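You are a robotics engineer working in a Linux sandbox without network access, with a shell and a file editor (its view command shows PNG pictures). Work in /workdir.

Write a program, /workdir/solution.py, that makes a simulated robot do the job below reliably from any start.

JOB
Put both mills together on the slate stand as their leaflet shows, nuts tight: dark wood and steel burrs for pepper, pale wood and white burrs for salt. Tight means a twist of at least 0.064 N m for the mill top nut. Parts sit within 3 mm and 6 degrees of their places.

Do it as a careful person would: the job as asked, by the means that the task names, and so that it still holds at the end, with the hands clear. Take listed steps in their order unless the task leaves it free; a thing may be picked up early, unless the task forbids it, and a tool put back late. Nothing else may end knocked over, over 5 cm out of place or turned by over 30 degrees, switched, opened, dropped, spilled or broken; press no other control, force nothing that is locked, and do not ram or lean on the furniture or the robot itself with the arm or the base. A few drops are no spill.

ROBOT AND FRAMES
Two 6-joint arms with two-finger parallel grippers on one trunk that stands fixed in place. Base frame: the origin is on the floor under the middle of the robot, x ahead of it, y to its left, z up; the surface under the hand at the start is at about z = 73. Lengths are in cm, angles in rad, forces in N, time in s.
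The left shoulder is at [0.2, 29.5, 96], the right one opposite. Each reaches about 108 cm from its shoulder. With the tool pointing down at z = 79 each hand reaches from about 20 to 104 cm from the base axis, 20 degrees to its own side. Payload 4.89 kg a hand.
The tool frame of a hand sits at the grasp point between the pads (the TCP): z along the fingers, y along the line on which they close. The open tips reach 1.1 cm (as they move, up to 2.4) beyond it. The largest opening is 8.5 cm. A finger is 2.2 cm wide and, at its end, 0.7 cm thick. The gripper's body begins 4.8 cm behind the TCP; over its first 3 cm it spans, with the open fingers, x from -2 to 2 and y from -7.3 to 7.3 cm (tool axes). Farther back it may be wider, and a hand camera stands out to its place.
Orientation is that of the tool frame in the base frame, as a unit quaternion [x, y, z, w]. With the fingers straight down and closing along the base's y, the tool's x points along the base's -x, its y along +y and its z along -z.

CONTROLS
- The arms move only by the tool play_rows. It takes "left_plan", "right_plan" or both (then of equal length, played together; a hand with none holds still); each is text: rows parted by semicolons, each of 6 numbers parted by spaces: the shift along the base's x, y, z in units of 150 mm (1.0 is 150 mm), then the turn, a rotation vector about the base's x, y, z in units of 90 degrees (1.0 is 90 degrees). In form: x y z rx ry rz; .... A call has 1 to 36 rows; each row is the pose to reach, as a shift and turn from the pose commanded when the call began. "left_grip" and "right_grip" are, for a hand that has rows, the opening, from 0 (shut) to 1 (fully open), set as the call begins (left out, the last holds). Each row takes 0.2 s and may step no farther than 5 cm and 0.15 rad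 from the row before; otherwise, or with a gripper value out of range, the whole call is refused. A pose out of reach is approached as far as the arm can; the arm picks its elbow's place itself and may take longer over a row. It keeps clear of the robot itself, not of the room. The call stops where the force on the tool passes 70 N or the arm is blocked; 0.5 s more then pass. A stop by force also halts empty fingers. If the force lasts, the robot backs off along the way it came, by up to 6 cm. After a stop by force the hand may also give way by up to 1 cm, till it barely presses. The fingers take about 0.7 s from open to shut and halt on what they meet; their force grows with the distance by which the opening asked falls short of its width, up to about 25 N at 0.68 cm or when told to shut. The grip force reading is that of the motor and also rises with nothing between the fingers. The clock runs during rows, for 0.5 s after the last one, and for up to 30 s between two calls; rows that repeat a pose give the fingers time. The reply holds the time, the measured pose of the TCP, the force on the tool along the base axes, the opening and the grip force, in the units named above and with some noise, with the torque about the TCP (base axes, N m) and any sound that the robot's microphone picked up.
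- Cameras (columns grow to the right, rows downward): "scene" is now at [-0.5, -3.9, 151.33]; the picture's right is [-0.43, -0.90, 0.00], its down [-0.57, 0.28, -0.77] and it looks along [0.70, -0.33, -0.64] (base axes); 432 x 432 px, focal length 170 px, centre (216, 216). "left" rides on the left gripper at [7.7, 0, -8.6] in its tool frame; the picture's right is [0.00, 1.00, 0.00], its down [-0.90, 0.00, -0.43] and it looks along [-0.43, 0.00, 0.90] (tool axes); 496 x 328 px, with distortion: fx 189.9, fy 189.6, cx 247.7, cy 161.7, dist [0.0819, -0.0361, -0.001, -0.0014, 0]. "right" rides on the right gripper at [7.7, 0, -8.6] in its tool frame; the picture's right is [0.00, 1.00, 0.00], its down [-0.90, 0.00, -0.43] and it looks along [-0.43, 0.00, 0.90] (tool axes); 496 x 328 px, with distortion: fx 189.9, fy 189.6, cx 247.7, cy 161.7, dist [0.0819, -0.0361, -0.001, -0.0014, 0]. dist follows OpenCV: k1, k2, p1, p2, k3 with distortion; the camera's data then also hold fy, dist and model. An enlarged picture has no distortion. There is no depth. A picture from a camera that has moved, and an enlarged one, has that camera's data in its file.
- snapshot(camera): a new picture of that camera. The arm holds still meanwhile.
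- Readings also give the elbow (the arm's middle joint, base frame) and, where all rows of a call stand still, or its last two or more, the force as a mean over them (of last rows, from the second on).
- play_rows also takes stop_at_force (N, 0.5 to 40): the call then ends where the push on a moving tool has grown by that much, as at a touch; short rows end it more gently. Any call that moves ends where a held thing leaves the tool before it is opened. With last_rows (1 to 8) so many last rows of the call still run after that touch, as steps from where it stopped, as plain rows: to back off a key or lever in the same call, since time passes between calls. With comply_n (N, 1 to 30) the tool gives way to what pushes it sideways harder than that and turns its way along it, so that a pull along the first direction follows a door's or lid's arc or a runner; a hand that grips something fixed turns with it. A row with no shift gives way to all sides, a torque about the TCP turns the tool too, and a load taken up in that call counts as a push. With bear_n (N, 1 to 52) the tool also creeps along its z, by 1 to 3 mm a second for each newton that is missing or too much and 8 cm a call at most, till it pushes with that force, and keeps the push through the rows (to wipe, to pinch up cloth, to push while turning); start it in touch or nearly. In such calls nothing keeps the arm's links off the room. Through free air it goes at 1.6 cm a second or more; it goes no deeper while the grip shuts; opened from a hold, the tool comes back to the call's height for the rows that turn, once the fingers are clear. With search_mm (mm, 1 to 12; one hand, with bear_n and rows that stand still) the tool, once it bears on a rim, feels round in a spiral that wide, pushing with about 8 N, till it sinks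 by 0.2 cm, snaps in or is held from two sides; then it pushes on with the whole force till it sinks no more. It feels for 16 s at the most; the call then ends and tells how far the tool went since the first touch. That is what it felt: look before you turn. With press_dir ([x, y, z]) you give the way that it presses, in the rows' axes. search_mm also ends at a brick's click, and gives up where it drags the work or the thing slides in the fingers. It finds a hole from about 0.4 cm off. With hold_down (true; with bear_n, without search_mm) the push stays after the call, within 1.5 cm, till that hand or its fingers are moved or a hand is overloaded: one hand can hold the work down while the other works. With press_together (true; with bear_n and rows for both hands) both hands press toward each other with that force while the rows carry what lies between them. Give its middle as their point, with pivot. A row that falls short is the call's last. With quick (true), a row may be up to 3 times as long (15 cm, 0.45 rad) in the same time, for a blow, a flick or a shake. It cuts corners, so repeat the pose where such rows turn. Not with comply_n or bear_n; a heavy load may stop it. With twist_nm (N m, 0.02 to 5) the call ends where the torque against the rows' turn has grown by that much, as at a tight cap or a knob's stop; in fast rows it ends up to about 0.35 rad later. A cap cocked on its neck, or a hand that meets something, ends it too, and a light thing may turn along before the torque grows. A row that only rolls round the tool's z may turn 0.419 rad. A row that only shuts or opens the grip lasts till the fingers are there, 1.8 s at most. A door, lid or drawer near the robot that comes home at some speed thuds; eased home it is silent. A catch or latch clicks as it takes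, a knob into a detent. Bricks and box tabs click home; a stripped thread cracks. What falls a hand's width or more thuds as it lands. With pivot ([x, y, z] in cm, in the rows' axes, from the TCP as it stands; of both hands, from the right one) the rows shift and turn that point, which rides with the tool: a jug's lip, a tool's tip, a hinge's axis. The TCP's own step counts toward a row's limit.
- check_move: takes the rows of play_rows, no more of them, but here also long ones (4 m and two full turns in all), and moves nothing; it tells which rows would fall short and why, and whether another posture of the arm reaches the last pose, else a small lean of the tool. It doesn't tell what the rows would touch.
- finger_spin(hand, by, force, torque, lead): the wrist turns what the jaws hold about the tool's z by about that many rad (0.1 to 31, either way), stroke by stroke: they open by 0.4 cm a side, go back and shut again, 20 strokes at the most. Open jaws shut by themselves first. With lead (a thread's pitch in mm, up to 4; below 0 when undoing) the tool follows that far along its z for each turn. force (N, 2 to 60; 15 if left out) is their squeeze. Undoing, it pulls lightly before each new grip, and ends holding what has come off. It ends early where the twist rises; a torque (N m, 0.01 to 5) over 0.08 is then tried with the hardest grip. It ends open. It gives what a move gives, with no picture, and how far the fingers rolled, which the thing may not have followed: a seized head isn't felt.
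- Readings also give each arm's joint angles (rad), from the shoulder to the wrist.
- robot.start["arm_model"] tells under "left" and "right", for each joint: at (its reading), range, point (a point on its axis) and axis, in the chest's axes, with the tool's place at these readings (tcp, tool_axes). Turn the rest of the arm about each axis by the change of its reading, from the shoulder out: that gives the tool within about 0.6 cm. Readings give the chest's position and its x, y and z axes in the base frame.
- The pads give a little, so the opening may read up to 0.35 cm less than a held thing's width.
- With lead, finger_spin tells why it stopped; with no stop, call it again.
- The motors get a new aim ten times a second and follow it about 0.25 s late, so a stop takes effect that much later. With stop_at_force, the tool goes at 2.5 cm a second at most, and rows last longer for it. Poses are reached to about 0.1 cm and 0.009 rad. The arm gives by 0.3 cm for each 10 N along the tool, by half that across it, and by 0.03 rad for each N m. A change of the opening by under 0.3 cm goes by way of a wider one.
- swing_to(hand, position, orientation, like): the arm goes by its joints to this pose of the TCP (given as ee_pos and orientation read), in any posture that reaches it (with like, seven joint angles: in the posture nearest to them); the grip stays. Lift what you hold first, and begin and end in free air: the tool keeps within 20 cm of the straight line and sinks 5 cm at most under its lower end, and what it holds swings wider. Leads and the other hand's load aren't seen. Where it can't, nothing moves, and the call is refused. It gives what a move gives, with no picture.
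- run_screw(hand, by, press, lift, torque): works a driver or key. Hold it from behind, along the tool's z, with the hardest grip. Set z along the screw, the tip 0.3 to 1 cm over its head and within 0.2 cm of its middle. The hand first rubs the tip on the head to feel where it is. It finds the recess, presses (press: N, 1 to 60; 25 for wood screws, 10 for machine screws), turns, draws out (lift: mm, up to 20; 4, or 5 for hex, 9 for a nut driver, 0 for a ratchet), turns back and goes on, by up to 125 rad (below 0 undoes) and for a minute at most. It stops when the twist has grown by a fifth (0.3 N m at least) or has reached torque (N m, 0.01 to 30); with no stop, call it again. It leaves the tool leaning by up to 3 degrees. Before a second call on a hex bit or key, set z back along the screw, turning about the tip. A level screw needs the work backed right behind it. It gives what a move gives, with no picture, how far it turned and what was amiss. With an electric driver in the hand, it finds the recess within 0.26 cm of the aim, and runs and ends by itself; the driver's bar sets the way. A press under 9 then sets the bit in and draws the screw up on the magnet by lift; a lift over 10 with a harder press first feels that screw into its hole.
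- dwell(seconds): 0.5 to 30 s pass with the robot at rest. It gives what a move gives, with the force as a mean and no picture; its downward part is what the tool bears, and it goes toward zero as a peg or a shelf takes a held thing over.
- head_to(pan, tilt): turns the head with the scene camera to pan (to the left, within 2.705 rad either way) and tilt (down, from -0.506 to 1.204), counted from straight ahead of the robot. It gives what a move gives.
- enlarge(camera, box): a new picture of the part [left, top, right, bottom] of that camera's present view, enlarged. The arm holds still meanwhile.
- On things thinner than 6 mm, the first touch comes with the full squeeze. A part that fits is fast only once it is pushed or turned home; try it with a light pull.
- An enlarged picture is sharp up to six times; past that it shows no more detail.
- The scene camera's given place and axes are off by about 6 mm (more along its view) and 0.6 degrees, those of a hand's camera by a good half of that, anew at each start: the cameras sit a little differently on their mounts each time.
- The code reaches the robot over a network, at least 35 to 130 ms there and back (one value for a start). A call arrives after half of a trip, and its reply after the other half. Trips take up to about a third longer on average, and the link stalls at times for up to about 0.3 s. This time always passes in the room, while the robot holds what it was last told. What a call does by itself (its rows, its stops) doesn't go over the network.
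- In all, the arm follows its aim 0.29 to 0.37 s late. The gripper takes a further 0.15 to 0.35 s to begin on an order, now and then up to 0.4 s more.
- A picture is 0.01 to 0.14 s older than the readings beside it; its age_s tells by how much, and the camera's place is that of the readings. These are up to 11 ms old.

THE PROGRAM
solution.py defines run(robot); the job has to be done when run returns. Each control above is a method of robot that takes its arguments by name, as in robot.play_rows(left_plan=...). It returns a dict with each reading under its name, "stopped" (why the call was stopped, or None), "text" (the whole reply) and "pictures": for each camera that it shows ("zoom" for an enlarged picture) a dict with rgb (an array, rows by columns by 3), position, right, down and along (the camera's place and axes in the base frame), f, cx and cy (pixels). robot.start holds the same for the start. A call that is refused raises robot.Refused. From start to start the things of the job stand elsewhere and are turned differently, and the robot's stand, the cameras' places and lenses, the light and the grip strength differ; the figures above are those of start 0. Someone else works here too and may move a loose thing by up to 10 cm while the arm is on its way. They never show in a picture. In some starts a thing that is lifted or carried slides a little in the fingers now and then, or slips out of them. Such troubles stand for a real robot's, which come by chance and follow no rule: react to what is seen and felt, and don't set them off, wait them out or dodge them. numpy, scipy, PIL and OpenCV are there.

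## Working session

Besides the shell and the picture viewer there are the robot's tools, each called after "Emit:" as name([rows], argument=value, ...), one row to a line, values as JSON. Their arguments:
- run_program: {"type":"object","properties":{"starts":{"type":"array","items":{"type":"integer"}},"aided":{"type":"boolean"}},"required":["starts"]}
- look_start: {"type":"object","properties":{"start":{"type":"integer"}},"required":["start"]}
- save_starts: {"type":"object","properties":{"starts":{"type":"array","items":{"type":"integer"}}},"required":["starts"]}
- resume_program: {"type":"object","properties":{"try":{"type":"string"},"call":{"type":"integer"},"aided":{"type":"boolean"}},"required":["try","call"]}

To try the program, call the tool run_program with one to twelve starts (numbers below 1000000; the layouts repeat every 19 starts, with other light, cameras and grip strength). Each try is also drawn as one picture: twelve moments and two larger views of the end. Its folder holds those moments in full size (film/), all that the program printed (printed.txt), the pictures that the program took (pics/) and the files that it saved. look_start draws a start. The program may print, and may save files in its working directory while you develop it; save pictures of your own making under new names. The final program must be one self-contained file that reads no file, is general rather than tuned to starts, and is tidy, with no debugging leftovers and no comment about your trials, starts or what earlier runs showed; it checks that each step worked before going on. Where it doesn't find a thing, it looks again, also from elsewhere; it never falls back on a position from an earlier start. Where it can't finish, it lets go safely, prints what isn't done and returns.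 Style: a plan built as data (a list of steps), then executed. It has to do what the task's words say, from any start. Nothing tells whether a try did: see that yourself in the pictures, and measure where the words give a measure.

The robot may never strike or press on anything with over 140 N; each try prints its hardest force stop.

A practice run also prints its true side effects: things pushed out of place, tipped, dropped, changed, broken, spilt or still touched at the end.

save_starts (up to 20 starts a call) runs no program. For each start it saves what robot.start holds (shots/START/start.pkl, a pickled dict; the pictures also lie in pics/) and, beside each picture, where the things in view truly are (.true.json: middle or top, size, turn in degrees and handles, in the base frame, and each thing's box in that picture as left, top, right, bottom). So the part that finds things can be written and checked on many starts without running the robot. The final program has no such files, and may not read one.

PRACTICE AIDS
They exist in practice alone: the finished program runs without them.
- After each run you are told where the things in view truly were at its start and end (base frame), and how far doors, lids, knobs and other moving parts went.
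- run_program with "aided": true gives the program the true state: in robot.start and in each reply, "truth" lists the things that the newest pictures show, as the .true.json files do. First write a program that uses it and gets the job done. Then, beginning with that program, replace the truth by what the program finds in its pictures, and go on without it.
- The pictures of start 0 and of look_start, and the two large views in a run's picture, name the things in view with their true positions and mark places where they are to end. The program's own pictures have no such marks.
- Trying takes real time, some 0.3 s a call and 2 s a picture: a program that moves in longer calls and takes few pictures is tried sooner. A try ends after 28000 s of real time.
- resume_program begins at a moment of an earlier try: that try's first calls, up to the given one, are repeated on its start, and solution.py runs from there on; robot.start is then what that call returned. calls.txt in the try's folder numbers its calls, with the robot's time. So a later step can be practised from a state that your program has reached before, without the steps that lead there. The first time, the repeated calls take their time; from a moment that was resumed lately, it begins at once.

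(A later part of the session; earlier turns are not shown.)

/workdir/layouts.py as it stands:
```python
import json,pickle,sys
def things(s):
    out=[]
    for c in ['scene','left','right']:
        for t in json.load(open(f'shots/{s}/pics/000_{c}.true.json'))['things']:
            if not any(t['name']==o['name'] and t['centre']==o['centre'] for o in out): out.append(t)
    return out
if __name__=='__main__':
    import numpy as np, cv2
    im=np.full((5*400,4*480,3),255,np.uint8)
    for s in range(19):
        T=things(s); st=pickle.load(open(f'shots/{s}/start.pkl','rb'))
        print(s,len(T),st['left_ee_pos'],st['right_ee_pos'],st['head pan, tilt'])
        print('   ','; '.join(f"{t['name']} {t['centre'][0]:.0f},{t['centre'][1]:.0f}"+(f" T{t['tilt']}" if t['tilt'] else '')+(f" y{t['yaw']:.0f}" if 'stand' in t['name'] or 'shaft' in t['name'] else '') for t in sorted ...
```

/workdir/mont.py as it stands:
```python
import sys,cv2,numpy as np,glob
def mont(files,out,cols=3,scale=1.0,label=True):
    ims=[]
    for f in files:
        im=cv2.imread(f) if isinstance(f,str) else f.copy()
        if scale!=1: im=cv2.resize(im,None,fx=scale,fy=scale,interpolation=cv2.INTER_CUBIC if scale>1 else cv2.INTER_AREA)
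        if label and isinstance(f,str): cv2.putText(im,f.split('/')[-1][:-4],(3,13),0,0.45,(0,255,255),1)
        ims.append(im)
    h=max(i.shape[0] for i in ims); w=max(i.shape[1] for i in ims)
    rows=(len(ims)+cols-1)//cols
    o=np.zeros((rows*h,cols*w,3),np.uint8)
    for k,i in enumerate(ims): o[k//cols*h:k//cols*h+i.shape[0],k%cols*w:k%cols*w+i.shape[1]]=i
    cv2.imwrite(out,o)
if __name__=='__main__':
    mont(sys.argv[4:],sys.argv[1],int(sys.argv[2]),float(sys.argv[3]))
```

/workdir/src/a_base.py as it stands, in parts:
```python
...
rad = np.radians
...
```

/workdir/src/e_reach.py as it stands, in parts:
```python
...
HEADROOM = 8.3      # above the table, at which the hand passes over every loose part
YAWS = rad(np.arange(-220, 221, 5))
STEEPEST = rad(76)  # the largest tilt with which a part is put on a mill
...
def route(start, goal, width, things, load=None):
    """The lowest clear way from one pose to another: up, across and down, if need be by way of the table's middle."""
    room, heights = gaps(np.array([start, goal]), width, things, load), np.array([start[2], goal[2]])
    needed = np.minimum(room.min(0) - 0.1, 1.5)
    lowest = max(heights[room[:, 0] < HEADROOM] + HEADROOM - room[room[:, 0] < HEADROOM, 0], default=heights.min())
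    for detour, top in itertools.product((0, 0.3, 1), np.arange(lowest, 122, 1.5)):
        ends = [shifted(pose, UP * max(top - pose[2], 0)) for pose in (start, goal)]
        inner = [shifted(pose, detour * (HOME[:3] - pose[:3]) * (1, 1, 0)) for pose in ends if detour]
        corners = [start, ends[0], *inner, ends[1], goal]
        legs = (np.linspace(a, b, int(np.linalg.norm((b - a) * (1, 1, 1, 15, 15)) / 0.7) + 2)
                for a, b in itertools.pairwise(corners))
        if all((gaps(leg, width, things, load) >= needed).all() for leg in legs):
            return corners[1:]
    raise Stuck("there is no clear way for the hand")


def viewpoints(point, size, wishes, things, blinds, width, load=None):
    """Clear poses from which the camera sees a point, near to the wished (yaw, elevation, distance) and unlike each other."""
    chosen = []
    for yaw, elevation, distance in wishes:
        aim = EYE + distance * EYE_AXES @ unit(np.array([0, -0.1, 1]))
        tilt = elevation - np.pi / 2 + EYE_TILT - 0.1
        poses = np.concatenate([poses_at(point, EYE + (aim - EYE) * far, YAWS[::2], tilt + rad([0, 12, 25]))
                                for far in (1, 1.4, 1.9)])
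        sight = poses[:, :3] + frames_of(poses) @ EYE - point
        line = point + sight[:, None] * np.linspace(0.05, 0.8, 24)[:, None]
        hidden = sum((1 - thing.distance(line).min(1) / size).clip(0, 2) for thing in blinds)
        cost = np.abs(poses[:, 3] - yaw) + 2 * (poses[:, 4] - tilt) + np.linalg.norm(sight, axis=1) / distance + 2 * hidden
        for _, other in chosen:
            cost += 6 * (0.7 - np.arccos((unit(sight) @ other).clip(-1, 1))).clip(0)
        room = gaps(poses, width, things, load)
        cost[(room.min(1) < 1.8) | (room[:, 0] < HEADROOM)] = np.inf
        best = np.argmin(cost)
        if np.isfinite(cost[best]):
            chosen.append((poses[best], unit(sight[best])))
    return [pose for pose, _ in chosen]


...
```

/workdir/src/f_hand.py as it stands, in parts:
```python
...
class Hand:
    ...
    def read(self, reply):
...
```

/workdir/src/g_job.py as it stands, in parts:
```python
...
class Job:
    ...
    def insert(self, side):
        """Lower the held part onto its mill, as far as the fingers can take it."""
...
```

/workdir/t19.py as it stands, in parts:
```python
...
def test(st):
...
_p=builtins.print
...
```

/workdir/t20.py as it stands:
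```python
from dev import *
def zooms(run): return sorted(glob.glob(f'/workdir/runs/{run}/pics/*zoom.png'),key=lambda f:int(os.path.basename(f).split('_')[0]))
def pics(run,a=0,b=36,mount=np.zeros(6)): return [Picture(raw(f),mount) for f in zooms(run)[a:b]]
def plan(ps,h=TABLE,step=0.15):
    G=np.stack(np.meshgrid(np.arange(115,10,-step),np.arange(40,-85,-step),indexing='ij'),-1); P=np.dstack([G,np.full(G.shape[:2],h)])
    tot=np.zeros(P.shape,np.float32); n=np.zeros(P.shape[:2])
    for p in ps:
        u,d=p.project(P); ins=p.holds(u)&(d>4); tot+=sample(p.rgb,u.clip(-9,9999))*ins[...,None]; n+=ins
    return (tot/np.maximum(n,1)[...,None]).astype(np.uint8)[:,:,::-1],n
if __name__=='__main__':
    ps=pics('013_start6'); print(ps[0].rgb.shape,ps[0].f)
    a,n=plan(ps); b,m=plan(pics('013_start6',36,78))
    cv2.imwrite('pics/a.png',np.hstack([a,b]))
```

```bash
cd /workdir && cat devtail.py t19.py t22.py dev.py
```

```text
# ================================================================ development only
import pickle as _pickle, sys as _sys, time as _time, functools as _ft, traceback as _tb, builtins as _bi
np.set_printoptions(precision=2, suppress=True, linewidth=200)
_LOG = open("log.txt", "w"); _S = dict(calls=0, t=0, stack=[], job=None, pics=[], n=0)
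def _log(*a): _bi.print(f"[{_S['calls']} t{_S['t']:.0f}]", *a, file=_LOG, flush=True)
def print(*a):
    _log("PRINT", *a)
    if not str(a[0]).startswith(("ins", "spin", "dbg", "Trying", "Not done")): _bi.print(*[str(x)[:110] for x in a])
class _Robot:
    def __init__(s, r): s.r = r; s.start = r.start; s.Refused = r.Refused
    def __getattr__(s, name):
        def call(**k):
            rep = getattr(s.r, name)(**k); _S['calls'] += 1; _S['t'] = rep.get('t', _S['t'])
            if name == 'enlarge':
                j = _S['job']; h = j.hand; z = rep['pictures']['zoom']
                _S['pics'].append(dict(call=_S['calls'], stack=list(_S['stack']), truth=rep.get('truth'), place=h.place, frame=h.frame, mount=h.mount, eye=z['position'],
                    load=h.load and (h.load.kind.name, h.load.origin, h.load.frame), stand=(j.bench.stand.origin, j.bench.stand.frame), width=h.width,
                    fitted={a: [k.name for k in b] for a, b in j.bench.fitted.items()}))
            elif name != 'play_rows' or rep.get('stopped') or 'right_grip' in k:
                _log('   ', name, {a: b for a, b in k.items() if 'plan' not in a}, rep['right_ee_pos'], 'w', rep['right_width'], 'gf', rep.get('right_grip_force'), 'f', rep['right_ft_force'], 'm', rep['right_moment'], (rep.get('stopped') or '')[:130], {a: b for a, b in rep.items() if a in ('fingers rolled', 'strokes')})
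            if name != 'enlarge' and 'sound' in rep.get('text', ''): _log('   SOUND', [l for l in rep['text'].split('\n') if 'sound' in l])
            return rep
        return call
def _brief(a):
    if isinstance(a, Thing): return f"<{a.kind.name if a.kind else 'thing'} {None if a.origin is None else a.middle} z{0 if a.frame is None else a.axis[2]:.2f}>"
    if isinstance(a, Grasp): return f'G[c{a.cost:.1f} {_brief(a.part)} {_brief(a.pose)} pitch{np.degrees(pitch_of(a.load)):.0f}]'
    if isinstance(a, np.ndarray) and a.ndim == 2: return ''
    if isinstance(a, float): return f'{a:.2f}'
    if isinstance(a, Kind): return a.name
    if isinstance(a, np.ndarray) and a.shape == (5,): return f"pose{a[:3]}{np.degrees(a[3:]).round()}"
    if isinstance(a, (list, tuple)): return '(' + ', '.join(_brief(x) for x in a) + ')' if len(a) < 5 else f'list{len(a)}'
    return '' if isinstance(a, (Job, Bench, Picture)) else str(a)
def _wrap(cls, name, after=None):
    f = getattr(cls, name); static = isinstance(cls.__dict__[name], staticmethod)
    def g(*a, **k):
        text = ' '.join(_brief(x) for x in a); _S['stack'].append((name, text)); t = _time.process_time()
        if cls is Job: _log(' ' * len(_S['stack']) + name, text)
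        try:
            r = f(*a, **k)
            if r is not None or after: _log(' ' * len(_S['stack']) + name, text if cls is not Job else '', '->', _brief(r) if r is not None else '', after(*a) if after else '', f'cpu{_time.process_time() - t:.0f}')
            return r
        finally: _S['stack'].pop()
    setattr(cls, name, staticmethod(g) if static else g)
for _n in [n for n, f in vars(Job).items() if callable(f) and n not in ('__init__', 'travel', 'tour', 'close_ups', 'best', 'perform', 'open_wide')]: _wrap(Job, _n)
_wrap(Bench, 'sighted', lambda *a: '.'); _wrap(Bench, 'find_stand'); _wrap(Bench, 'inspect', lambda b, p, q: _brief(p)); _wrap(Bench, '_search'); _wrap(Bench, '_accept')
_wrap(Bench, 'find_room', lambda b, *a: [w.origin for w in b.walls] + [b.leaflet.origin])
_init = Job.__init__
def _init2(s, robot): _init(s, robot); _S['job'] = s
Job.__init__ = _init2
_run = run
PATIENCE = 2500
def run(robot):
    try: _run(_Robot(robot))
    except Exception: _log(_tb.format_exc()); _bi.print(_tb.format_exc()[-600:])
    import resource; _log('END MB', resource.getrusage(0).ru_maxrss // 1024, 'cpu', round(_time.process_time()))
    _pickle.dump(_S['pics'], open('pics.pkl', 'wb'))
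# mock robot: checks the planner and the job logic on the saved benches
from t22 import *
class Fake:
    class Refused(Exception): pass
    def __init__(s,st):
        s.start=pickle.load(open(f'shots/{st}/start.pkl','rb')); s.p=np.array(s.start['right_ee_pos'],float); s.R=Rotation.from_quat(s.start['right_orientation']).as_matrix(); s.w=8.5; s.yaw=0.; s.job=None; s.t=0; s.held=None; s.calls=0
    def rep(s,stopped=None):
        y=np.arctan2(-s.R[0,1],s.R[1,1]); s.yaw+=wrap(y-s.yaw)
        return {'right_ee_pos':s.p.copy(),'right_orientation':Rotation.from_matrix(s.R).as_quat(),'right_width':s.w,'stopped':stopped,'right_joint angles':[s.yaw,0,0,0,0,0,0],'left_ee_pos':LEFT_PARK,'right_ft_force':[0,0,0],'right_moment':[0,0,0],'text':'','t':s.t,'right_grip_force':20}
    def play_rows(s,right_plan=None,left_plan=None,right_grip=None,**k):
        s.calls+=1
        if right_plan:
            rows=np.array([r.split() for r in right_plan.split(';')],float); assert len(rows)<=36,len(rows)
            d=np.diff(np.r_[np.zeros((1,6)),rows],axis=0); assert np.linalg.norm(d[:,:3],axis=1).max()*15<5
            Rs=Rotation.from_rotvec(np.r_[np.zeros((1,3)),rows[:,3:]]*np.pi/2); assert (Rs[1:]*Rs[:-1].inv()).magnitude().max()<0.15
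            R0=s.R
            for r in rows:
                s.R=turn(r[3:]*np.pi/2,1)@R0; s.rep()
            s.p=s.p+rows[-1,:3]*15; s.t+=0.2*len(rows)+0.6
        if right_grip is not None:
            w=right_grip*8.5; s.w=w+0.6 if w<s.w-1 and s.p[2]<86.5 and s.closing else w; s.closing=s.w>1.7 and not s.closing and s.armed; s.armed=False
        return s.rep()
    closing=False; armed=False
    def finger_spin(s,**k): s.w+=0.8; return s.rep('the twist')
def test(st):
    R=Fake(st); J=Job(R); B=J.bench=bench(st); B.fitted={-1:[],1:[]}; out=[]
    for p in B.loose:
        if not p.sure: p.put(np.array([50.,0,73]),PLAIN)
    J.hand.picture=lambda *a:None
    B.sighted=lambda p,*a:p.origin
    J.seated=lambda part,side:(next(J.close_ups(Thing(part.shape,B.boss(side,part.kind.seat),B.stand.frame,part.kind),42,1.5,[B.stand])),True)[1]
    J.examine=lambda p:(out.append('EXAMINE'),list(J.close_ups(p,52,2.2)),p.put(p.origin,p.frame,True))
    t0=J.take
    def take(g): out.append(f'{g.part.kind.name[:12]} c{g.cost:.1f} y{np.degrees(g.pose[3]):.0f} t{np.degrees(g.pose[4]):.0f}'+('V' if g.back[2]==1 and g.pose[4] else '')); R.armed=True; R.closing=False; t0(g)
    J.take=take; t=time.time()
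    J.hand.enlarge=lambda b:None; J.photograph_table(OVERVIEW); J.photograph_table(CROSS_VIEW)
    for p in B.loose:
        n=len(list(J.close_ups(p,52,2.2))),len(J.photograph_around(p.middle))
        if n!=(2,3): out.append(f'VIEWS {n} {p.kind.name}')
    R.t=0; R.calls=0; t=time.time()
    for step in make_plan()[2:]:
        try: J.perform(step)
        except Lost as e: out.append(f'FAIL {step.what} {e}'); break
    _p(st,round(time.time()-t),'simt',round(R.t),R.calls,'; '.join(o for o in out if not o.endswith('t0') or 'FAIL' in o))
import builtins
_p=builtins.print
import dev
dev.print=lambda *a:None if a[0] in('ins',) else _p(*a)
if __name__=='__main__':
  for st in map(int,sys.argv[1:]): test(st)
# offline first survey on the 013/012 pictures
from t20 import *
from layouts import things
import resource
KINDS=[k for _,ks in MILLS.values() for k in ks]
RUNS={st:f'013_start{st}' for st in (0,1,3,4,9,11,13,15,16,6,7,18)}; RUNS.update({2:'012_start2',5:'012_start5'})
def first(st,run=None):
    run=run or RUNS[st]; ps=pics(run); B=Bench(MILLS.values()); B.fitted={-1:[],1:[]}; t=[time.time()]
    B.find_room(ps); B.find_stand(ps); t.append(time.time())
    a=78 if run in('013_start6','013_start7') else 36
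    m=None if run=='013_start18' else B.calibrate(list(zip(pics(run,a,a+10),[-1,1]*5)))
    if m is not None:
        for p in ps: p.remount(m)
    B.find_room(ps); B.find_holders(ps); t.append(time.time())
    W={}
    for batch in B.propose(ps,0.9): W.update(batch); t.append(time.time())
    t.append(time.time())
    T=truth(st) if st<12 else things(st)
    S=[t for t in T if 'stand' in t['name']][0]
    print(st,'t',np.diff(t).round(0),'MB',resource.getrusage(0).ru_maxrss//1024,'walls',[w.origin[:2].round(1).tolist() for w in B.walls],'stand',((B.stand.origin-S['centre'])[:2].round(2),round(np.degrees(B.stand.yaw)-S['yaw'],1)),m is not None,'hold',[h.sure and round(np.degrees(h.yaw)) for h in B.holders])
    out=[]
    for p in B.loose:
        if not p.sure: out.append('MISSING '+p.kind.name); continue
        c=[t for t in T if NAME.get(t['name']) is p.kind]
        d=min([np.linalg.norm(p.middle-t['centre']) for t in c]+[99])
        if d>0.4 or W[p]<1.2 or p.axis[2]<.99: out.append(f'{p.kind.name} {p.middle.round(1)} d{d:.2f} m{W[p]:.2f} z{p.axis[2]:.1f}')
    print('    ',len(T),out)
    pickle.dump([(x.origin,x.frame,x.sure) for x in [B.leaflet,B.stand,*B.holders]]+[[(p.kind.name,p.origin,p.frame,p.sure) for p in B.loose],[(w.origin,w.frame) for w in B.walls],m],open(f'/workdir/bench{st}.pkl','wb'))
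def bench(st):
    B=Bench(MILLS.values()); D=pickle.load(open(f'/workdir/bench{st}.pkl','rb')); B.fitted={-1:[],1:[]}
    for x,d in zip([B.leaflet,B.stand,*B.holders],D): x.origin,x.frame,x.sure=d
    B.loose=[Thing(KIND[n].shape,o,f,KIND[n],s) for n,o,f,s in D[-3]]
    B.walls=[Thing(WALL,o,f,sure=True) for o,f in D[-2]]
    return B
if __name__=='__main__':
    for st in map(int,sys.argv[1:]): first(st)
import json,cv2,numpy as np,glob,pickle,os,time,sys
np.set_printoptions(precision=3,suppress=True,linewidth=170)
for f in sorted(glob.glob('/workdir/src/*.py')): exec(compile(open(f).read(),f,'exec'))
from mont import mont
def raw(f):
    d=json.load(open(f[:-4]+'.json')); d={k:(np.array(v,float) if isinstance(v,list) else v) for k,v in d.items()}
    d['rgb']=cv2.imread(f)[:,:,::-1].copy(); return d
def draw(pic,items,scale=2,im=None,col=(0,255,0)):
    if im is None: im=cv2.resize(np.ascontiguousarray(pic.rgb[:,:,::-1]),None,fx=scale,fy=scale,interpolation=cv2.INTER_CUBIC)
    for shape,o,F in items:
        P,T,w=shape.edges(o,F,pic.eye,96)
        u,z=pic.project(P)
        for q,ww in zip((u+0.5)*scale-0.5,w):
            if np.all(np.abs(q)<5000): cv2.circle(im,(int(round(q[0])),int(round(q[1]))),0 if scale<2 else 1,col if ww>0.75 else (255,128,0),-1)
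    return im
MOUNTS=pickle.load(open('/workdir/mounts.pkl','rb'))
def survey(st,cal=True):
    return [Picture(raw(f),MOUNTS[st] if cal else np.zeros(6)) for f in sorted(glob.glob(f'/workdir/runs/010_start{st}/pics/*zoom.png'))[:24]]
def truth(st):
    from layouts import things
    T=pickle.load(open(f'/workdir/runs/010_start{st}/truth.pkl','rb'))
    for t in things(st):
        if not any(t['name']==o['name'] and np.linalg.norm(np.array(t['centre'])-o['centre'])<0.5 for o in T): T.append(t)
    return T

NAME={'steel burr shaft':STEEL_SHAFT,'ceramic burr shaft':WHITE_SHAFT,'steel burr ring':STEEL_RING,'ceramic burr ring':WHITE_RING,'foot ring':FOOT_RING,'burr spring':BURR_SPRING,'pepper mill body':DARK_BODY,'salt mill body':PALE_BODY,'top bearing':TOP_BEARING,'pepper mill head':DARK_HEAD,'salt mill head':PALE_HEAD,'mill top nut':TOP_NUT}
KIND={k.name:k for k in NAME.values()}
import re,itertools
class Shot(dict):
    __getattr__=dict.get
    def pic(s): return Picture(raw(s['file']),s['mount'])
def shots(run):
    D=[Shot(d) for d in pickle.load(open(f'/workdir/runs/{run}/pics.pkl','rb'))]
    fs=sorted(glob.glob(f'/workdir/runs/{run}/pics/*zoom.png'),key=lambda f:int(os.path.basename(f).split('_')[0]))
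    assert len(fs)==len(D),(len(fs),len(D))
    for d,f in zip(D,fs): d['file']=f; d['what'],d['args']=d['stack'][-1]; d['run']=run
    return D
def groups(run,what):
    out=[]
    for k,g in itertools.groupby(shots(run),key=lambda d:(d.what,d.args,str(d.stack[:-1]))):
        if k[0]==what: out.append(list(g))
    return out
def parse(args):
    m=re.search(r'<([a-z ]+) \[([^\]]*)\] z(\S+)>',args); return KIND[m[1]],np.array(m[2].split(),float),float(m[3])
```

```bash
cd /workdir && export OMP_NUM_THREADS=1 && cat > /tmp/dbg1.py <<'E'
import sys; sys.path.insert(0,'/workdir')
from t19 import *
import dev
r0=dev.route
def r(*a):
    try: return r0(*a)
    except Stuck:
        _p('ROUTE FAIL',a[0][:3].round(),np.degrees(a[0][3:]).round(),a[1][:3].round(),np.degrees(a[1][3:]).round()); return [a[1]]
dev.route=r
for st in map(int,sys.argv[1:]): test(st)
E
time python /tmp/dbg1.py 15 13 2>&1 | grep -v '^dbg' | tail -50
```

```text
Traceback (most recent call last):
  File "/tmp/dbg1.py", line 6, in r
    try: return r0(*a)
                ~~^^^^
  File "/workdir/src/e_reach.py", line 113, in route
    raise Stuck("there is no clear way for the hand")
dev.Stuck: there is no clear way for the hand

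During handling of the above exception, another exception occurred:

Traceback (most recent call last):
  File "/tmp/dbg1.py", line 10, in <module>
    for st in map(int,sys.argv[1:]): test(st)
                                     ~~~~^^^^
  File "/workdir/t19.py", line 38, in test
    n=len(list(J.close_ups(p,52,2.2))),len(J.photograph_around(p.middle))
                                           ~~~~~~~~~~~~~~~~~~~^^^^^^^^^^
  File "/workdir/src/g_job.py", line 79, in photograph_around
    return [self.hand.picture(point, 13) for _ in self.tour(point, 3, [(-55, 62, 38), (0, 88, 38), (55, 62, 38)])]
                                                  ~~~~~~~~~^^^^^^^^^^^^^^^^^^^^^^^^^^^^^^^^^^^^^^^^^^^^^^^^^^^^^^
  File "/workdir/src/g_job.py", line 49, in tour
    self.travel(pose)
    ~~~~~~~~~~~^^^^^^
  File "/workdir/src/g_job.py", line 36, in travel
    for corner in route(hand.pose, goal, hand.width, self.bench.solids(), hand.load):
                  ~~~~~^^^^^^^^^^^^^^^^^^^^^^^^^^^^^^^^^^^^^^^^^^^^^^^^^^^^^^^^^^^^^
  File "/tmp/dbg1.py", line 8, in r
    _p('ROUTE FAIL',a[0][:3].round(),np.degrees(a[0][3:]).round(),a[1][:3].round(),np.degrees(a[1][3:]).round()); return [a[1]]
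    ^^
NameError: name '_p' is not defined. Did you mean: 'np'?
real	0m4.460s
user	0m3.928s
sys	0m0.400s
```

```bash
cd /workdir && export OMP_NUM_THREADS=1 && sed -i 's/_p(/print(/' /tmp/dbg1.py && time python /tmp/dbg1.py 15 13 2>&1 | grep -v '^dbg' | tail -50
```

```text
ROUTE FAIL [ 56. -39. 130.] [-80.  -8.] [ 36. -55. 130.] [-20.  -8.]
15 117 simt 632 252 EXAMINE; white burr r c2.5 y20 t30; EXAMINE; spring c2.8 y-88 t-15; EXAMINE; spring c2.9 y-85 t-30; dark body c2.0 y-10 t-25; pale body c2.0 y0 t25
ROUTE FAIL [ 51. -39. 130.] [-80.  -8.] [ 30. -59. 130.] [-10.  -8.]
ROUTE FAIL [ 30. -59. 130.] [-10.  -8.] [ 56. -61. 136.] [60. 18.]
ROUTE FAIL [ 50. -26. 130.] [-30.  -8.] [ 53. -54. 130.] [40. -8.]
13 116 simt 646 268 EXAMINE; steel burr r c2.5 y0 t30; dark body c2.0 y0 t-25; pale body c2.0 y0 t-25; pale head c2.1 y-55 t-25; top nut c2.0 y-60 t-15; EXAMINE
real	4m18.441s
user	3m44.337s
sys	0m29.908s
```

```bash
cd /workdir && export OMP_NUM_THREADS=1 && python - <<'E'
import re
p='src/e_reach.py'; s=open(p).read()
s=s.replace("np.arange(lowest, 122, 1.5)","np.arange(min(lowest, CEILING - 1), CEILING, 1.5)")
s=s.replace("cost[(room.min(1) < 1.8) | (room[:, 0] < HEADROOM)] = np.inf","cost[(room.min(1) < 1.8) | (room[:, 0] < HEADROOM) | (poses[:, 2] > CEILING)] = np.inf")
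s=s.replace("YAWS = rad(np.arange(-220","CEILING = 122.0     # the hand stays below this\nYAWS = rad(np.arange(-220")
open(p,'w').write(s)
E
(python /tmp/dbg1.py 4 6 16 2>&1 | grep -v '^dbg' > /tmp/m1.txt &  python /tmp/dbg1.py 18 7 0 2>&1 | grep -v '^dbg' > /tmp/m2.txt; wait); cat /tmp/m1.txt /tmp/m2.txt
```

```text
4 104 simt 599 249 dark body c2.0 y0 t-25; pale body c2.2 y-60 t-30; EXAMINE; top bearing c4.2 y90 t50; EXAMINE; pale head c3.7 y-50 t-20V
6 119 simt 627 261 pale body c1.5 y-40 t-10; EXAMINE; EXAMINE; spring c4.5 y-90 t-40; dark body c2.0 y0 t-25; pale body c2.0 y0 t-25; top bearing c1.8 y50 t15; pale head c1.3 y-10 t-5
16 101 simt 628 264 spring c2.0 y-10 t-25; dark body c2.0 y0 t-25; pale body c2.0 y0 t25; pale head c1.3 y-5 t5; top nut c1.5 y0 t5; EXAMINE
18 135 simt 642 264 EXAMINE; steel burr r c2.5 y0 t30; dark body c2.0 y0 t-25; pale body c2.0 y0 t25; top nut c1.8 y50 t10; EXAMINE
7 116 simt 592 246 EXAMINE; white burr r c2.5 y45 t30; dark body c2.0 y0 t-25; pale body c2.0 y-50 t-25; top bearing c1.5 y0 t10
0 81 simt 631 263 foot ring c1.4 y5 t5; spring c2.2 y-65 t-30; spring c2.3 y96 t15; dark body c2.0 y0 t-25; pale body c2.0 y-35 t-25; top bearing c1.8 y-60 t-15; top nut c2.2 y65 t20; EXAMINE
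```

Emit:
run_program(starts=[31,33,36,32,34,23,25,19], aided=true)

```text
start 31: the program ran to its end; ended at 1325 s after 480 calls; force stops 0; side effects: none; picture: runs/014_start31/film.png
truly, at the start (base frame, cm): slate mill stand middle [61.7, -28.1, 74.6], turned -88.0 degrees; foot ring middle [70.3, -2.0, 73.8], turned 95.0 degrees; steel burr shaft middle [72.3, -17.3, 80.3], turned -93.0 degrees; steel burr ring middle [52.5, -3.0, 73.6], turned 14.0 degrees; burr spring middle [52.6, -25.2, 74.1], turned 149.0 degrees; pepper mill body middle [60.6, 15.2, 76.8], turned 120.0 degrees; top bearing middle [30.1, -13.7, 73.8], turned -34.0 degrees; pepper mill head middle [39.1, -25.2, 74.7], turned -93.0 degrees; foot ring middle [60.4, -46.6, 73.8], turned -27.0 degrees; ceramic burr shaft middle [71.1, -28.7, 80.3], turned -89.0 degrees; ceramic burr ring middle [51.5, -52.2, 73.6], turned 49.0 degrees; burr spring middle [64.4, -3.5, 74.1], turned 111.0 degrees; salt mill body middle [71.4, -47.0, 76.8], turned -1.0 degrees; top bearing middle [44.5, -44.6, 73.8], turned 25.0 degrees; salt mill head middle [65.8, -54.3, 74.7], turned 175.0 degrees; mill top nut middle [47.0, -34.2, 73.8], turned -8.0 degrees
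truly, at the end (base frame, cm): slate mill stand middle [61.7, -28.1, 74.6], turned -88.0 degrees; foot ring middle [61.6, -23.5, 76.2], turned 135.0 degrees; steel burr shaft middle [61.6, -23.5, 82.2], turned -96.0 degrees; steel burr ring middle [61.6, -23.6, 77.1], turned 12.0 degrees; burr spring middle [61.8, -32.7, 78.8], turned 133.0 degrees; pepper mill body middle [61.6, -23.5, 80.8], turned 125.0 degrees; top bearing middle [61.6, -23.5, 84.6], turned -31.0 degrees; pepper mill head middle [61.6, -23.5, 86.3], turned -96.0 degrees; foot ring middle [61.8, -32.7, 76.2], turned 48.0 degrees; ceramic burr shaft middle [61.8, -32.7, 82.2], turned -96.0 degrees; ceramic burr ring middle [61.8, -32.7, 77.1], turned 4.0 degrees; burr spring middle [61.6, -23.5, 78.8], turned 105.0 degrees; salt mill body middle [61.8, -32.7, 80.8], turned 34.0 degrees; top bearing middle [61.8, -32.7, 84.6], turned 28.0 degrees; salt mill head middle [61.8, -32.7, 86.3], turned -103.0 degrees; mill top nut middle [61.8, -32.7, 88.8], turned -12.0 degrees
Both mills are together and their nuts are tight.

start 33: the program ran to its end; ended at 1493 s after 551 calls; force stops 0; side effects: none; picture: runs/014_start33/film.png
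truly, at the start (base frame, cm): slate mill stand middle [65.8, -19.2, 74.6], turned -82.0 degrees; foot ring middle [61.7, 17.0, 73.8], turned -108.0 degrees; steel burr ring middle [60.6, -5.6, 73.6], turned -25.0 degrees; burr spring middle [56.1, -31.3, 74.1], turned 123.0 degrees; pepper mill body middle [62.8, 2.4, 76.8], turned 95.0 degrees; top bearing middle [46.2, -3.5, 73.8], turned 162.0 degrees; pepper mill head middle [61.1, -33.7, 74.7], turned -3.0 degrees; foot ring middle [51.2, -9.9, 73.8], turned -88.0 degrees; ceramic burr shaft middle [76.7, -28.7, 80.3], turned -90.0 degrees; ceramic burr ring middle [70.4, -39.0, 73.6], turned -166.0 degrees; burr spring middle [61.0, -45.7, 74.1], turned 94.0 degrees; salt mill body middle [53.1, -53.8, 76.8], turned -113.0 degrees; top bearing middle [38.6, -31.2, 73.8], turned 155.0 degrees; salt mill head middle [78.9, -47.1, 74.7], turned 66.0 degrees; mill top nut middle [46.5, -16.0, 73.8], turned -66.0 degrees; mill top nut middle [53.2, -35.4, 73.8], turned -156.0 degrees
truly, at the end (base frame, cm): slate mill stand middle [65.8, -19.2, 74.6], turned -82.0 degrees; foot ring middle [66.4, -23.8, 76.2], turned -103.0 degrees; steel burr ring middle [65.2, -14.7, 77.1], turned -76.0 degrees; burr spring middle [65.3, -14.7, 78.8], turned 102.0 degrees; pepper mill body middle [65.2, -14.7, 80.8], turned 100.0 degrees; top bearing middle [65.2, -14.7, 84.6], turned 171.0 degrees; pepper mill head middle [65.2, -14.7, 86.3], turned -19.0 degrees; foot ring middle [65.2, -14.7, 76.2], turned -83.0 degrees; ceramic burr shaft middle [66.4, -23.8, 82.2], turned -90.0 degrees; ceramic burr ring middle [66.4, -23.8, 77.1], turned -166.0 degrees; burr spring middle [66.4, -23.7, 78.8], turned -174.0 degrees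; salt mill body middle [66.4, -23.8, 80.8], turned 52.0 degrees; top bearing middle [66.4, -23.8, 84.6], turned 173.0 degrees; salt mill head middle [66.4, -23.8, 86.3], turned 119.0 degrees; mill top nut middle [65.2, -14.7, 88.8], turned -67.0 degrees; mill top nut middle [66.4, -23.8, 88.8], turned -149.0 degrees
Both mills are together and their nuts are tight.

start 36: the program ran to its end; ended at 1488 s after 536 calls; force stops 0; side effects: none; picture: runs/014_start36/film.png
truly, at the start (base frame, cm): slate mill stand middle [65.2, -20.0, 74.6], turned -96.0 degrees; foot ring middle [67.2, -34.4, 73.8], turned 8.0 degrees; steel burr shaft middle [76.2, -15.3, 80.3], turned -89.0 degrees; steel burr ring middle [45.0, 5.6, 73.6], turned -165.0 degrees; burr spring middle [79.0, -20.2, 74.1], turned 101.0 degrees; pepper mill body middle [63.3, 4.6, 76.8], turned 75.0 degrees; top bearing middle [56.2, 1.7, 73.8], turned -59.0 degrees; pepper mill head middle [48.6, -6.9, 74.7], turned 133.0 degrees; foot ring middle [50.8, -17.0, 73.8], turned 68.0 degrees; ceramic burr shaft middle [76.7, -32.8, 80.3], turned -87.0 degrees; ceramic burr ring middle [50.2, -49.6, 73.6], turned -107.0 degrees; burr spring middle [76.1, -57.7, 74.1], turned 100.0 degrees; salt mill body middle [60.7, -42.8, 76.8], turned -108.0 degrees; top bearing middle [50.9, -24.8, 73.8], turned 121.0 degrees; salt mill head middle [48.9, -34.4, 74.7], turned -8.0 degrees; mill top nut middle [51.3, 16.2, 73.8], turned -67.0 degrees
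truly, at the end (base frame, cm): slate mill stand middle [65.2, -20.0, 74.6], turned -96.0 degrees; foot ring middle [64.7, -24.5, 76.2], turned -37.0 degrees; steel burr shaft middle [65.8, -15.4, 82.2], turned -104.0 degrees; steel burr ring middle [65.8, -15.4, 77.1], turned 180.0 degrees; burr spring middle [65.7, -15.4, 78.8], turned 142.0 degrees; pepper mill body middle [65.8, -15.4, 80.8], turned 80.0 degrees; top bearing middle [64.8, -24.5, 84.6], turned -51.0 degrees; pepper mill head middle [65.8, -15.4, 86.3], turned 136.0 degrees; foot ring middle [65.7, -15.4, 76.2], turned 73.0 degrees; ceramic burr shaft middle [64.7, -24.6, 82.2], turned -103.0 degrees; burr spring middle [64.8, -24.5, 78.8], turned 36.0 degrees; salt mill body middle [64.7, -24.6, 80.8], turned -103.0 degrees; top bearing middle [65.8, -15.4, 84.6], turned 132.0 degrees; salt mill head middle [64.8, -24.5, 86.3], turned -4.0 degrees; mill top nut middle [65.8, -15.4, 88.8], turned -73.0 degrees; mill top nut middle [64.7, -24.6, 88.8], turned 52.0 degrees
Both mills are together and their nuts are tight.

start 32: the program ran to its end; ended at 1490 s after 545 calls; force stops 0; side effects: none; picture: runs/014_start32/film.png
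truly, at the start (base frame, cm): slate mill stand middle [62.9, -31.8, 74.6], turned -92.0 degrees; foot ring middle [50.7, -24.9, 73.8], turned 135.0 degrees; steel burr shaft middle [72.7, -28.3, 80.3], turned -90.0 degrees; steel burr ring middle [34.8, -32.0, 73.6], turned -70.0 degrees; burr spring middle [70.1, -1.5, 74.1], turned -71.0 degrees; pepper mill body middle [51.8, 3.7, 76.8], turned 149.0 degrees; top bearing middle [55.6, -16.3, 73.8], turned -59.0 degrees; pepper mill head middle [43.3, -40.6, 74.7], turned -9.0 degrees; foot ring middle [52.5, -56.2, 73.8], turned 95.0 degrees; ceramic burr shaft middle [72.3, -38.2, 80.3], turned -88.0 degrees; ceramic burr ring middle [46.1, -48.8, 73.6], turned 135.0 degrees; burr spring middle [72.6, -34.7, 75.7], turned -171.0 degrees; salt mill body middle [59.6, -50.5, 76.8], turned -1.0 degrees; top bearing middle [53.9, -41.2, 73.8], turned 109.0 degrees; salt mill head middle [82.4, -62.4, 74.7], turned 119.0 degrees; mill top nut middle [71.3, -7.2, 73.8], turned -22.0 degrees
truly, at the end (base frame, cm): slate mill stand middle [62.9, -31.8, 74.6], turned -92.0 degrees; foot ring middle [62.8, -36.4, 76.2], turned 140.0 degrees; steel burr shaft middle [63.1, -27.2, 82.2], turned -100.0 degrees; steel burr ring middle [63.1, -27.2, 77.1], turned -66.0 degrees; burr spring middle [63.1, -27.2, 78.8], turned -77.0 degrees; pepper mill body middle [63.1, -27.2, 80.8], turned 154.0 degrees; top bearing middle [63.1, -27.2, 84.6], turned -55.0 degrees; pepper mill head middle [63.1, -27.2, 86.3], turned -5.0 degrees; foot ring middle [63.1, -27.2, 76.2], turned 100.0 degrees; ceramic burr shaft middle [62.8, -36.4, 82.2], turned -99.0 degrees; ceramic burr ring middle [62.8, -36.4, 77.1], turned 140.0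 degrees; burr spring middle [62.8, -36.3, 78.8], turned -131.0 degrees; salt mill body middle [62.8, -36.4, 80.8], turned 3.0 degrees; top bearing middle [62.8, -36.5, 84.6], turned 112.0 degrees; salt mill head middle [62.8, -36.5, 86.3], turned 176.0 degrees; mill top nut middle [63.1, -27.2, 88.8], turned -22.0 degrees
Both mills are together and their nuts are tight.

start 34: the program ran to its end; ended at 2790 s after 1433 calls; force stops 0; side effects: none; picture: runs/014_start34/film.png
truly, at the start (base frame, cm): slate mill stand middle [62.0, -30.8, 74.6], turned -95.0 degrees; foot ring middle [42.5, 9.1, 73.8], turned -120.0 degrees; steel burr shaft middle [73.9, -21.0, 80.3], turned -88.0 degrees; steel burr ring middle [39.0, -15.0, 73.6], turned -121.0 degrees; burr spring middle [60.5, 0.1, 75.8], turned 12.0 degrees; pepper mill body middle [81.1, -2.7, 76.8], turned 160.0 degrees; top bearing middle [61.2, -0.3, 73.8], turned -104.0 degrees; pepper mill head middle [61.8, -8.5, 74.7], turned 131.0 degrees; foot ring middle [45.1, -23.1, 73.8], turned -136.0 degrees; ceramic burr shaft middle [73.2, -32.0, 80.3], turned -86.0 degrees; ceramic burr ring middle [54.2, -52.4, 73.6], turned -4.0 degrees; burr spring middle [59.9, -63.6, 74.1], turned 170.0 degrees; salt mill body middle [43.2, -49.0, 76.8], turned -23.0 degrees; top bearing middle [68.0, -49.0, 73.8], turned 9.0 degrees; salt mill head middle [51.5, -35.1, 74.7], turned -70.0 degrees; mill top nut middle [48.6, -41.2, 73.8], turned -69.0 degrees
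truly, at the end (base frame, cm): slate mill stand middle [62.5, -30.8, 74.6], turned -98.0 degrees; foot ring middle [63.0, -26.3, 76.2], turned -120.0 degrees; steel burr shaft middle [46.8, -36.4, 75.3], turned -127.0 degrees; steel burr ring middle [63.1, -26.3, 77.1], turned -120.0 degrees; burr spring middle [61.9, -35.4, 78.8], turned 44.0 degrees; pepper mill body middle [55.0, -18.5, 75.4], turned -53.0 degrees; top bearing middle [47.9, -37.3, 75.4], turned 64.0 degrees; pepper mill head middle [46.2, -35.9, 75.3], turned -125.0 degrees; foot ring middle [61.8, -35.3, 76.2], turned -134.0 degrees; ceramic burr shaft middle [61.8, -35.3, 82.2], turned -98.0 degrees; ceramic burr ring middle [61.8, -35.3, 77.1], turned -29.0 degrees; burr spring middle [49.4, -38.4, 75.5], turned -131.0 degrees; salt mill body middle [61.8, -35.3, 80.8], turned -22.0 degrees; top bearing middle [61.9, -35.3, 84.6], turned 11.0 degrees; salt mill head middle [61.9, -35.3, 86.3], turned -69.0 degrees; mill top nut middle [41.2, -31.9, 74.8], turned -130.0 degrees
Could not fit the top nut of the pepper mill: it did not work after many tries.

start 23: the program ran to its end; ended at 1248 s after 462 calls; force stops 0; side effects: none; picture: runs/014_start23/film.png
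truly, at the start (base frame, cm): slate mill stand middle [72.8, -24.0, 74.6], turned -92.0 degrees; foot ring middle [62.7, -10.3, 73.8], turned 95.0 degrees; steel burr shaft middle [86.7, -17.3, 80.3], turned -90.0 degrees; steel burr ring middle [62.2, -35.4, 73.6], turned 117.0 degrees; burr spring middle [56.7, -2.8, 74.1], turned -167.0 degrees; pepper mill body middle [65.1, -2.5, 76.8], turned 158.0 degrees; top bearing middle [72.5, -10.3, 73.8], turned 29.0 degrees; pepper mill head middle [61.0, -23.2, 74.7], turned 175.0 degrees; foot ring middle [70.0, -42.3, 73.8], turned -66.0 degrees; ceramic burr shaft middle [86.4, -27.9, 80.3], turned -88.0 degrees; ceramic burr ring middle [48.1, -35.8, 73.6], turned -162.0 degrees; burr spring middle [82.0, -14.4, 74.1], turned 52.0 degrees; salt mill body middle [52.4, -54.8, 76.8], turned -56.0 degrees; top bearing middle [75.1, -58.9, 73.8], turned 149.0 degrees; salt mill head middle [98.5, -48.0, 74.7], turned 57.0 degrees; mill top nut middle [55.3, -25.2, 73.8], turned 21.0 degrees
truly, at the end (base frame, cm): slate mill stand middle [72.8, -24.0, 74.6], turned -92.0 degrees; foot ring middle [72.7, -28.6, 76.2], turned 76.0 degrees; steel burr shaft middle [73.0, -19.4, 82.2], turned -99.0 degrees; steel burr ring middle [73.0, -19.4, 77.1], turned 125.0 degrees; burr spring middle [72.6, -28.5, 78.8], turned -169.0 degrees; pepper mill body middle [73.0, -19.4, 80.8], turned 163.0 degrees; top bearing middle [73.0, -19.4, 84.6], turned -6.0 degrees; pepper mill head middle [73.0, -19.4, 86.3], turned 179.0 degrees; foot ring middle [73.0, -19.4, 76.2], turned -62.0 degrees; ceramic burr ring middle [72.7, -28.7, 77.1], turned -160.0 degrees; burr spring middle [73.0, -19.4, 78.8], turned 45.0 degrees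; salt mill body middle [72.7, -28.7, 80.8], turned 8.0 degrees; top bearing middle [72.7, -28.6, 84.6], turned 108.0 degrees; salt mill head middle [72.7, -28.6, 86.3], turned 110.0 degrees; mill top nut middle [73.0, -19.4, 88.8], turned 19.0 degrees; mill top nut middle [72.7, -28.6, 88.8], turned -99.0 degrees
Both mills are together and their nuts are tight.

start 25: the program ran to its end; ended at 890 s after 436 calls; force stops 0; side effects: mills s bush is still touched; picture: runs/014_start25/film.png
truly, at the start (base frame, cm): slate mill stand middle [66.2, -22.8, 74.6], turned -100.0 degrees; foot ring middle [54.0, -33.6, 73.8], turned 174.0 degrees; steel burr shaft middle [77.5, -16.3, 80.3], turned -89.0 degrees; steel burr ring middle [75.0, 4.3, 73.6], turned 9.0 degrees; burr spring middle [65.2, -37.2, 74.1], turned -11.0 degrees; pepper mill body middle [77.7, 15.8, 76.8], turned 124.0 degrees; top bearing middle [71.4, -2.9, 73.8], turned 111.0 degrees; pepper mill head middle [44.5, -5.8, 74.7], turned -39.0 degrees; foot ring middle [60.8, -5.2, 73.8], turned -165.0 degrees; ceramic burr shaft middle [77.9, -29.4, 80.3], turned -90.0 degrees; ceramic burr ring middle [51.3, -16.0, 73.6], turned 95.0 degrees; burr spring middle [73.9, -59.3, 74.1], turned 59.0 degrees; salt mill body middle [71.7, -45.1, 76.8], turned -99.0 degrees; top bearing middle [38.4, -50.9, 73.8], turned -18.0 degrees; salt mill head middle [53.9, -44.4, 74.7], turned -16.0 degrees; mill top nut middle [45.6, -18.2, 73.8], turned -7.0 degrees
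truly, at the end (base frame, cm): slate mill stand middle [66.2, -22.8, 74.6], turned -100.0 degrees; foot ring middle [65.4, -27.3, 76.2], turned 178.0 degrees; steel burr shaft middle [67.0, -18.2, 82.2], turned -96.0 degrees; steel burr ring middle [67.0, -18.2, 77.1], turned 17.0 degrees; burr spring middle [67.1, -18.2, 78.8], turned 12.0 degrees; pepper mill body middle [67.0, -18.1, 80.8], turned 130.0 degrees; top bearing middle [67.0, -18.2, 84.6], turned 114.0 degrees; pepper mill head middle [44.5, -5.8, 74.7], turned -39.0 degrees; foot ring middle [67.0, -18.2, 76.2], turned -163.0 degrees; ceramic burr shaft middle [65.4, -27.3, 82.2], turned -100.0 degrees; ceramic burr ring middle [65.4, -27.3, 77.1], turned 103.0 degrees; burr spring middle [65.3, -27.3, 78.8], turned -10.0 degrees; salt mill body middle [65.5, -27.3, 80.8], turned -78.0 degrees; top bearing middle [43.9, -52.4, 76.7], turned 118.0 degrees; salt mill head middle [53.9, -44.4, 74.7], turned -16.0 degrees; mill top nut middle [45.6, -18.2, 73.8], turned -7.0 degrees
Could not fit the top bearing of the salt mill: it did not work after many tries.

start 19: the program ran to its end; ended at 1371 s after 525 calls; force stops 0; side effects: none; picture: runs/014_start19/film.png
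truly, at the start (base frame, cm): slate mill stand middle [66.5, -23.3, 74.6], turned -96.0 degrees; foot ring middle [60.2, -4.6, 73.8], turned -52.0 degrees; steel burr shaft middle [78.4, -11.5, 80.3], turned -85.0 degrees; steel burr ring middle [62.4, 4.5, 73.6], turned -76.0 degrees; burr spring middle [55.8, 13.3, 73.6], turned 3.0 degrees; pepper mill body middle [52.5, 3.9, 76.8], turned 72.0 degrees; top bearing middle [69.6, -7.7, 73.8], turned 70.0 degrees; pepper mill head middle [76.5, 7.3, 74.7], turned -17.0 degrees; foot ring middle [41.5, -46.5, 73.8], turned 132.0 degrees; ceramic burr shaft middle [78.1, -31.7, 80.3], turned -90.0 degrees; ceramic burr ring middle [56.3, -20.7, 73.6], turned -128.0 degrees; burr spring middle [51.7, -56.2, 74.1], turned -77.0 degrees; salt mill body middle [82.7, -47.7, 76.8], turned 177.0 degrees; top bearing middle [55.9, -49.4, 73.8], turned 117.0 degrees; salt mill head middle [60.9, -40.5, 74.7], turned -41.0 degrees; mill top nut middle [49.3, -23.1, 73.8], turned 92.0 degrees
truly, at the end (base frame, cm): slate mill stand middle [66.5, -23.3, 74.6], turned -96.0 degrees; foot ring middle [66.9, -18.7, 76.2], turned -48.0 degrees; steel burr shaft middle [66.9, -18.7, 82.2], turned -103.0 degrees; steel burr ring middle [66.9, -18.7, 77.1], turned -78.0 degrees; burr spring middle [66.0, -27.9, 78.8], turned -94.0 degrees; pepper mill body middle [66.9, -18.8, 80.8], turned 78.0 degrees; top bearing middle [66.9, -18.7, 84.6], turned 77.0 degrees; pepper mill head middle [66.9, -18.7, 86.3], turned -12.0 degrees; foot ring middle [66.0, -27.9, 76.2], turned 122.0 degrees; ceramic burr shaft middle [66.0, -27.9, 82.2], turned -102.0 degrees; ceramic burr ring middle [66.0, -27.9, 77.1], turned -120.0 degrees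; salt mill body middle [66.0, -27.9, 80.8], turned -144.0 degrees; top bearing middle [66.0, -27.8, 84.6], turned -161.0 degrees; salt mill head middle [66.0, -27.8, 86.3], turned -38.0 degrees; mill top nut middle [66.9, -18.7, 88.8], turned 89.0 degrees; mill top nut middle [66.0, -27.9, 88.8], turned -165.0 degrees
Both mills are together and their nuts are tight.
```

```bash
cd /workdir && pkill -f 'free -m' ; awk '{print $1,$4,$9,$10,$11,$12,$13,$14,$15,$16,$17,$18}' /tmp/mem.txt | awk 'NR%25==2' ; for s in 31 33 36 32 34 23 25 19; do echo "== $s"; grep -E "PRINT (Trying|Could|Both)|END|Trace" runs/014_start$s/log.txt | cut -c1-160 | head -30; done
```

```text
00:43:23 387 1.07 14        
00:51:49 1752 7.92 228 225 225 224 223 223 218 218 15
01:00:10 1779 1.06 226 226 225 225 225 224 219 218 15
01:08:32 1791 0.58 227 226 226 225 225 224 219 219 15
01:16:54 1620 0.41 228 227 226 226 226 225 219 16 15
01:25:15 1590 0.18 228 227 226 226 226 225 219 16 15
01:33:37 1083 0.15 230 227 226 225 16 15 15 15 15
01:41:58 529 0.29 231 16 14 4 3    
01:50:20 518 0.09 232 16 14 4 3    
01:58:42 517 0.32 234 16 14 4 3    
== 31
[344 t752] PRINT Trying again: the dark head is no longer where it was.
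[480 t1325] PRINT Both mills are together and their nuts are tight.
[480 t1325] END MB 226 cpu 168
== 33
[322 t642] PRINT Trying again: the pale body slipped out of the fingers.
[551 t1492] PRINT Both mills are together and their nuts are tight.
[551 t1492] END MB 227 cpu 177
== 36
[265 t562] PRINT Trying again: the fingers missed the spring.
[536 t1488] PRINT Both mills are together and their nuts are tight.
[536 t1488] END MB 224 cpu 174
== 32
[545 t1490] PRINT Both mills are together and their nuts are tight.
[545 t1490] END MB 226 cpu 193
== 34
[317 t662] PRINT Trying again: the spring is no longer where it was.
[641 t1307] PRINT Trying again: the top nut does not go on.
[680 t1408] PRINT Trying again: the top nut is not in its place.
[1275 t2497] PRINT Trying again: the fingers missed the top nut.
[1417 t2749] PRINT Could not fit the top nut of the pepper mill: it did not work after many tries.
[1433 t2790] END MB 235 cpu 680
== 23
[462 t1248] PRINT Both mills are together and their nuts are tight.
[462 t1248] END MB 219 cpu 148
== 25
[404 t813] PRINT Trying again: the top bearing slipped out of the fingers.
[436 t890] PRINT Trying again: there is no clear way for the hand.
[436 t890] PRINT Trying again: there is no clear way for the hand.
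[436 t890] PRINT Trying again: there is no clear way for the hand.
[436 t890] PRINT Trying again: there is no clear way for the hand.
[436 t890] PRINT Trying again: there is no clear way for the hand.
[436 t890] PRINT Trying again: there is no clear way for the hand.
[436 t890] PRINT Trying again: there is no clear way for the hand.
[436 t890] PRINT Trying again: there is no clear way for the hand.
[436 t890] PRINT Trying again: there is no clear way for the hand.
[436 t890] PRINT Trying again: there is no clear way for the hand.
[436 t890] PRINT Trying again: there is no clear way for the hand.
[436 t890] PRINT Trying again: there is no clear way for the hand.
[436 t890] PRINT Could not fit the top bearing of the salt mill: it did not work after many tries.
[436 t890] PRINT Trying again: there is no clear way for the hand.
[436 t890] PRINT Trying again: there is no clear way for the hand.
[436 t890] PRINT Trying again: there is no clear way for the hand.
[436 t890] PRINT Trying again: there is no clear way for the hand.
[436 t890] PRINT Trying again: there is no clear way for the hand.
[436 t890] PRINT Trying again: there is no clear way for the hand.
[436 t890] PRINT Trying again: there is no clear way for the hand.
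[436 t890] PRINT Trying again: there is no clear way for the hand.
[436 t890] PRINT Trying again: there is no clear way for the hand.
[436 t890] PRINT Trying again: there is no clear way for the hand.
[436 t890] PRINT Trying again: there is no clear way for the hand.
[436 t890] PRINT Trying again: there is no clear way for the hand.
[436 t890] PRINT Trying again: there is no clear way for the hand.
[436 t890] PRINT Trying again: there is no clear way for the hand.
[436 t890] END MB 225 cpu 237
== 19
[525 t1371] PRINT Both mills are together and their nuts are tight.
[525 t1371] END MB 226 cpu 152
```

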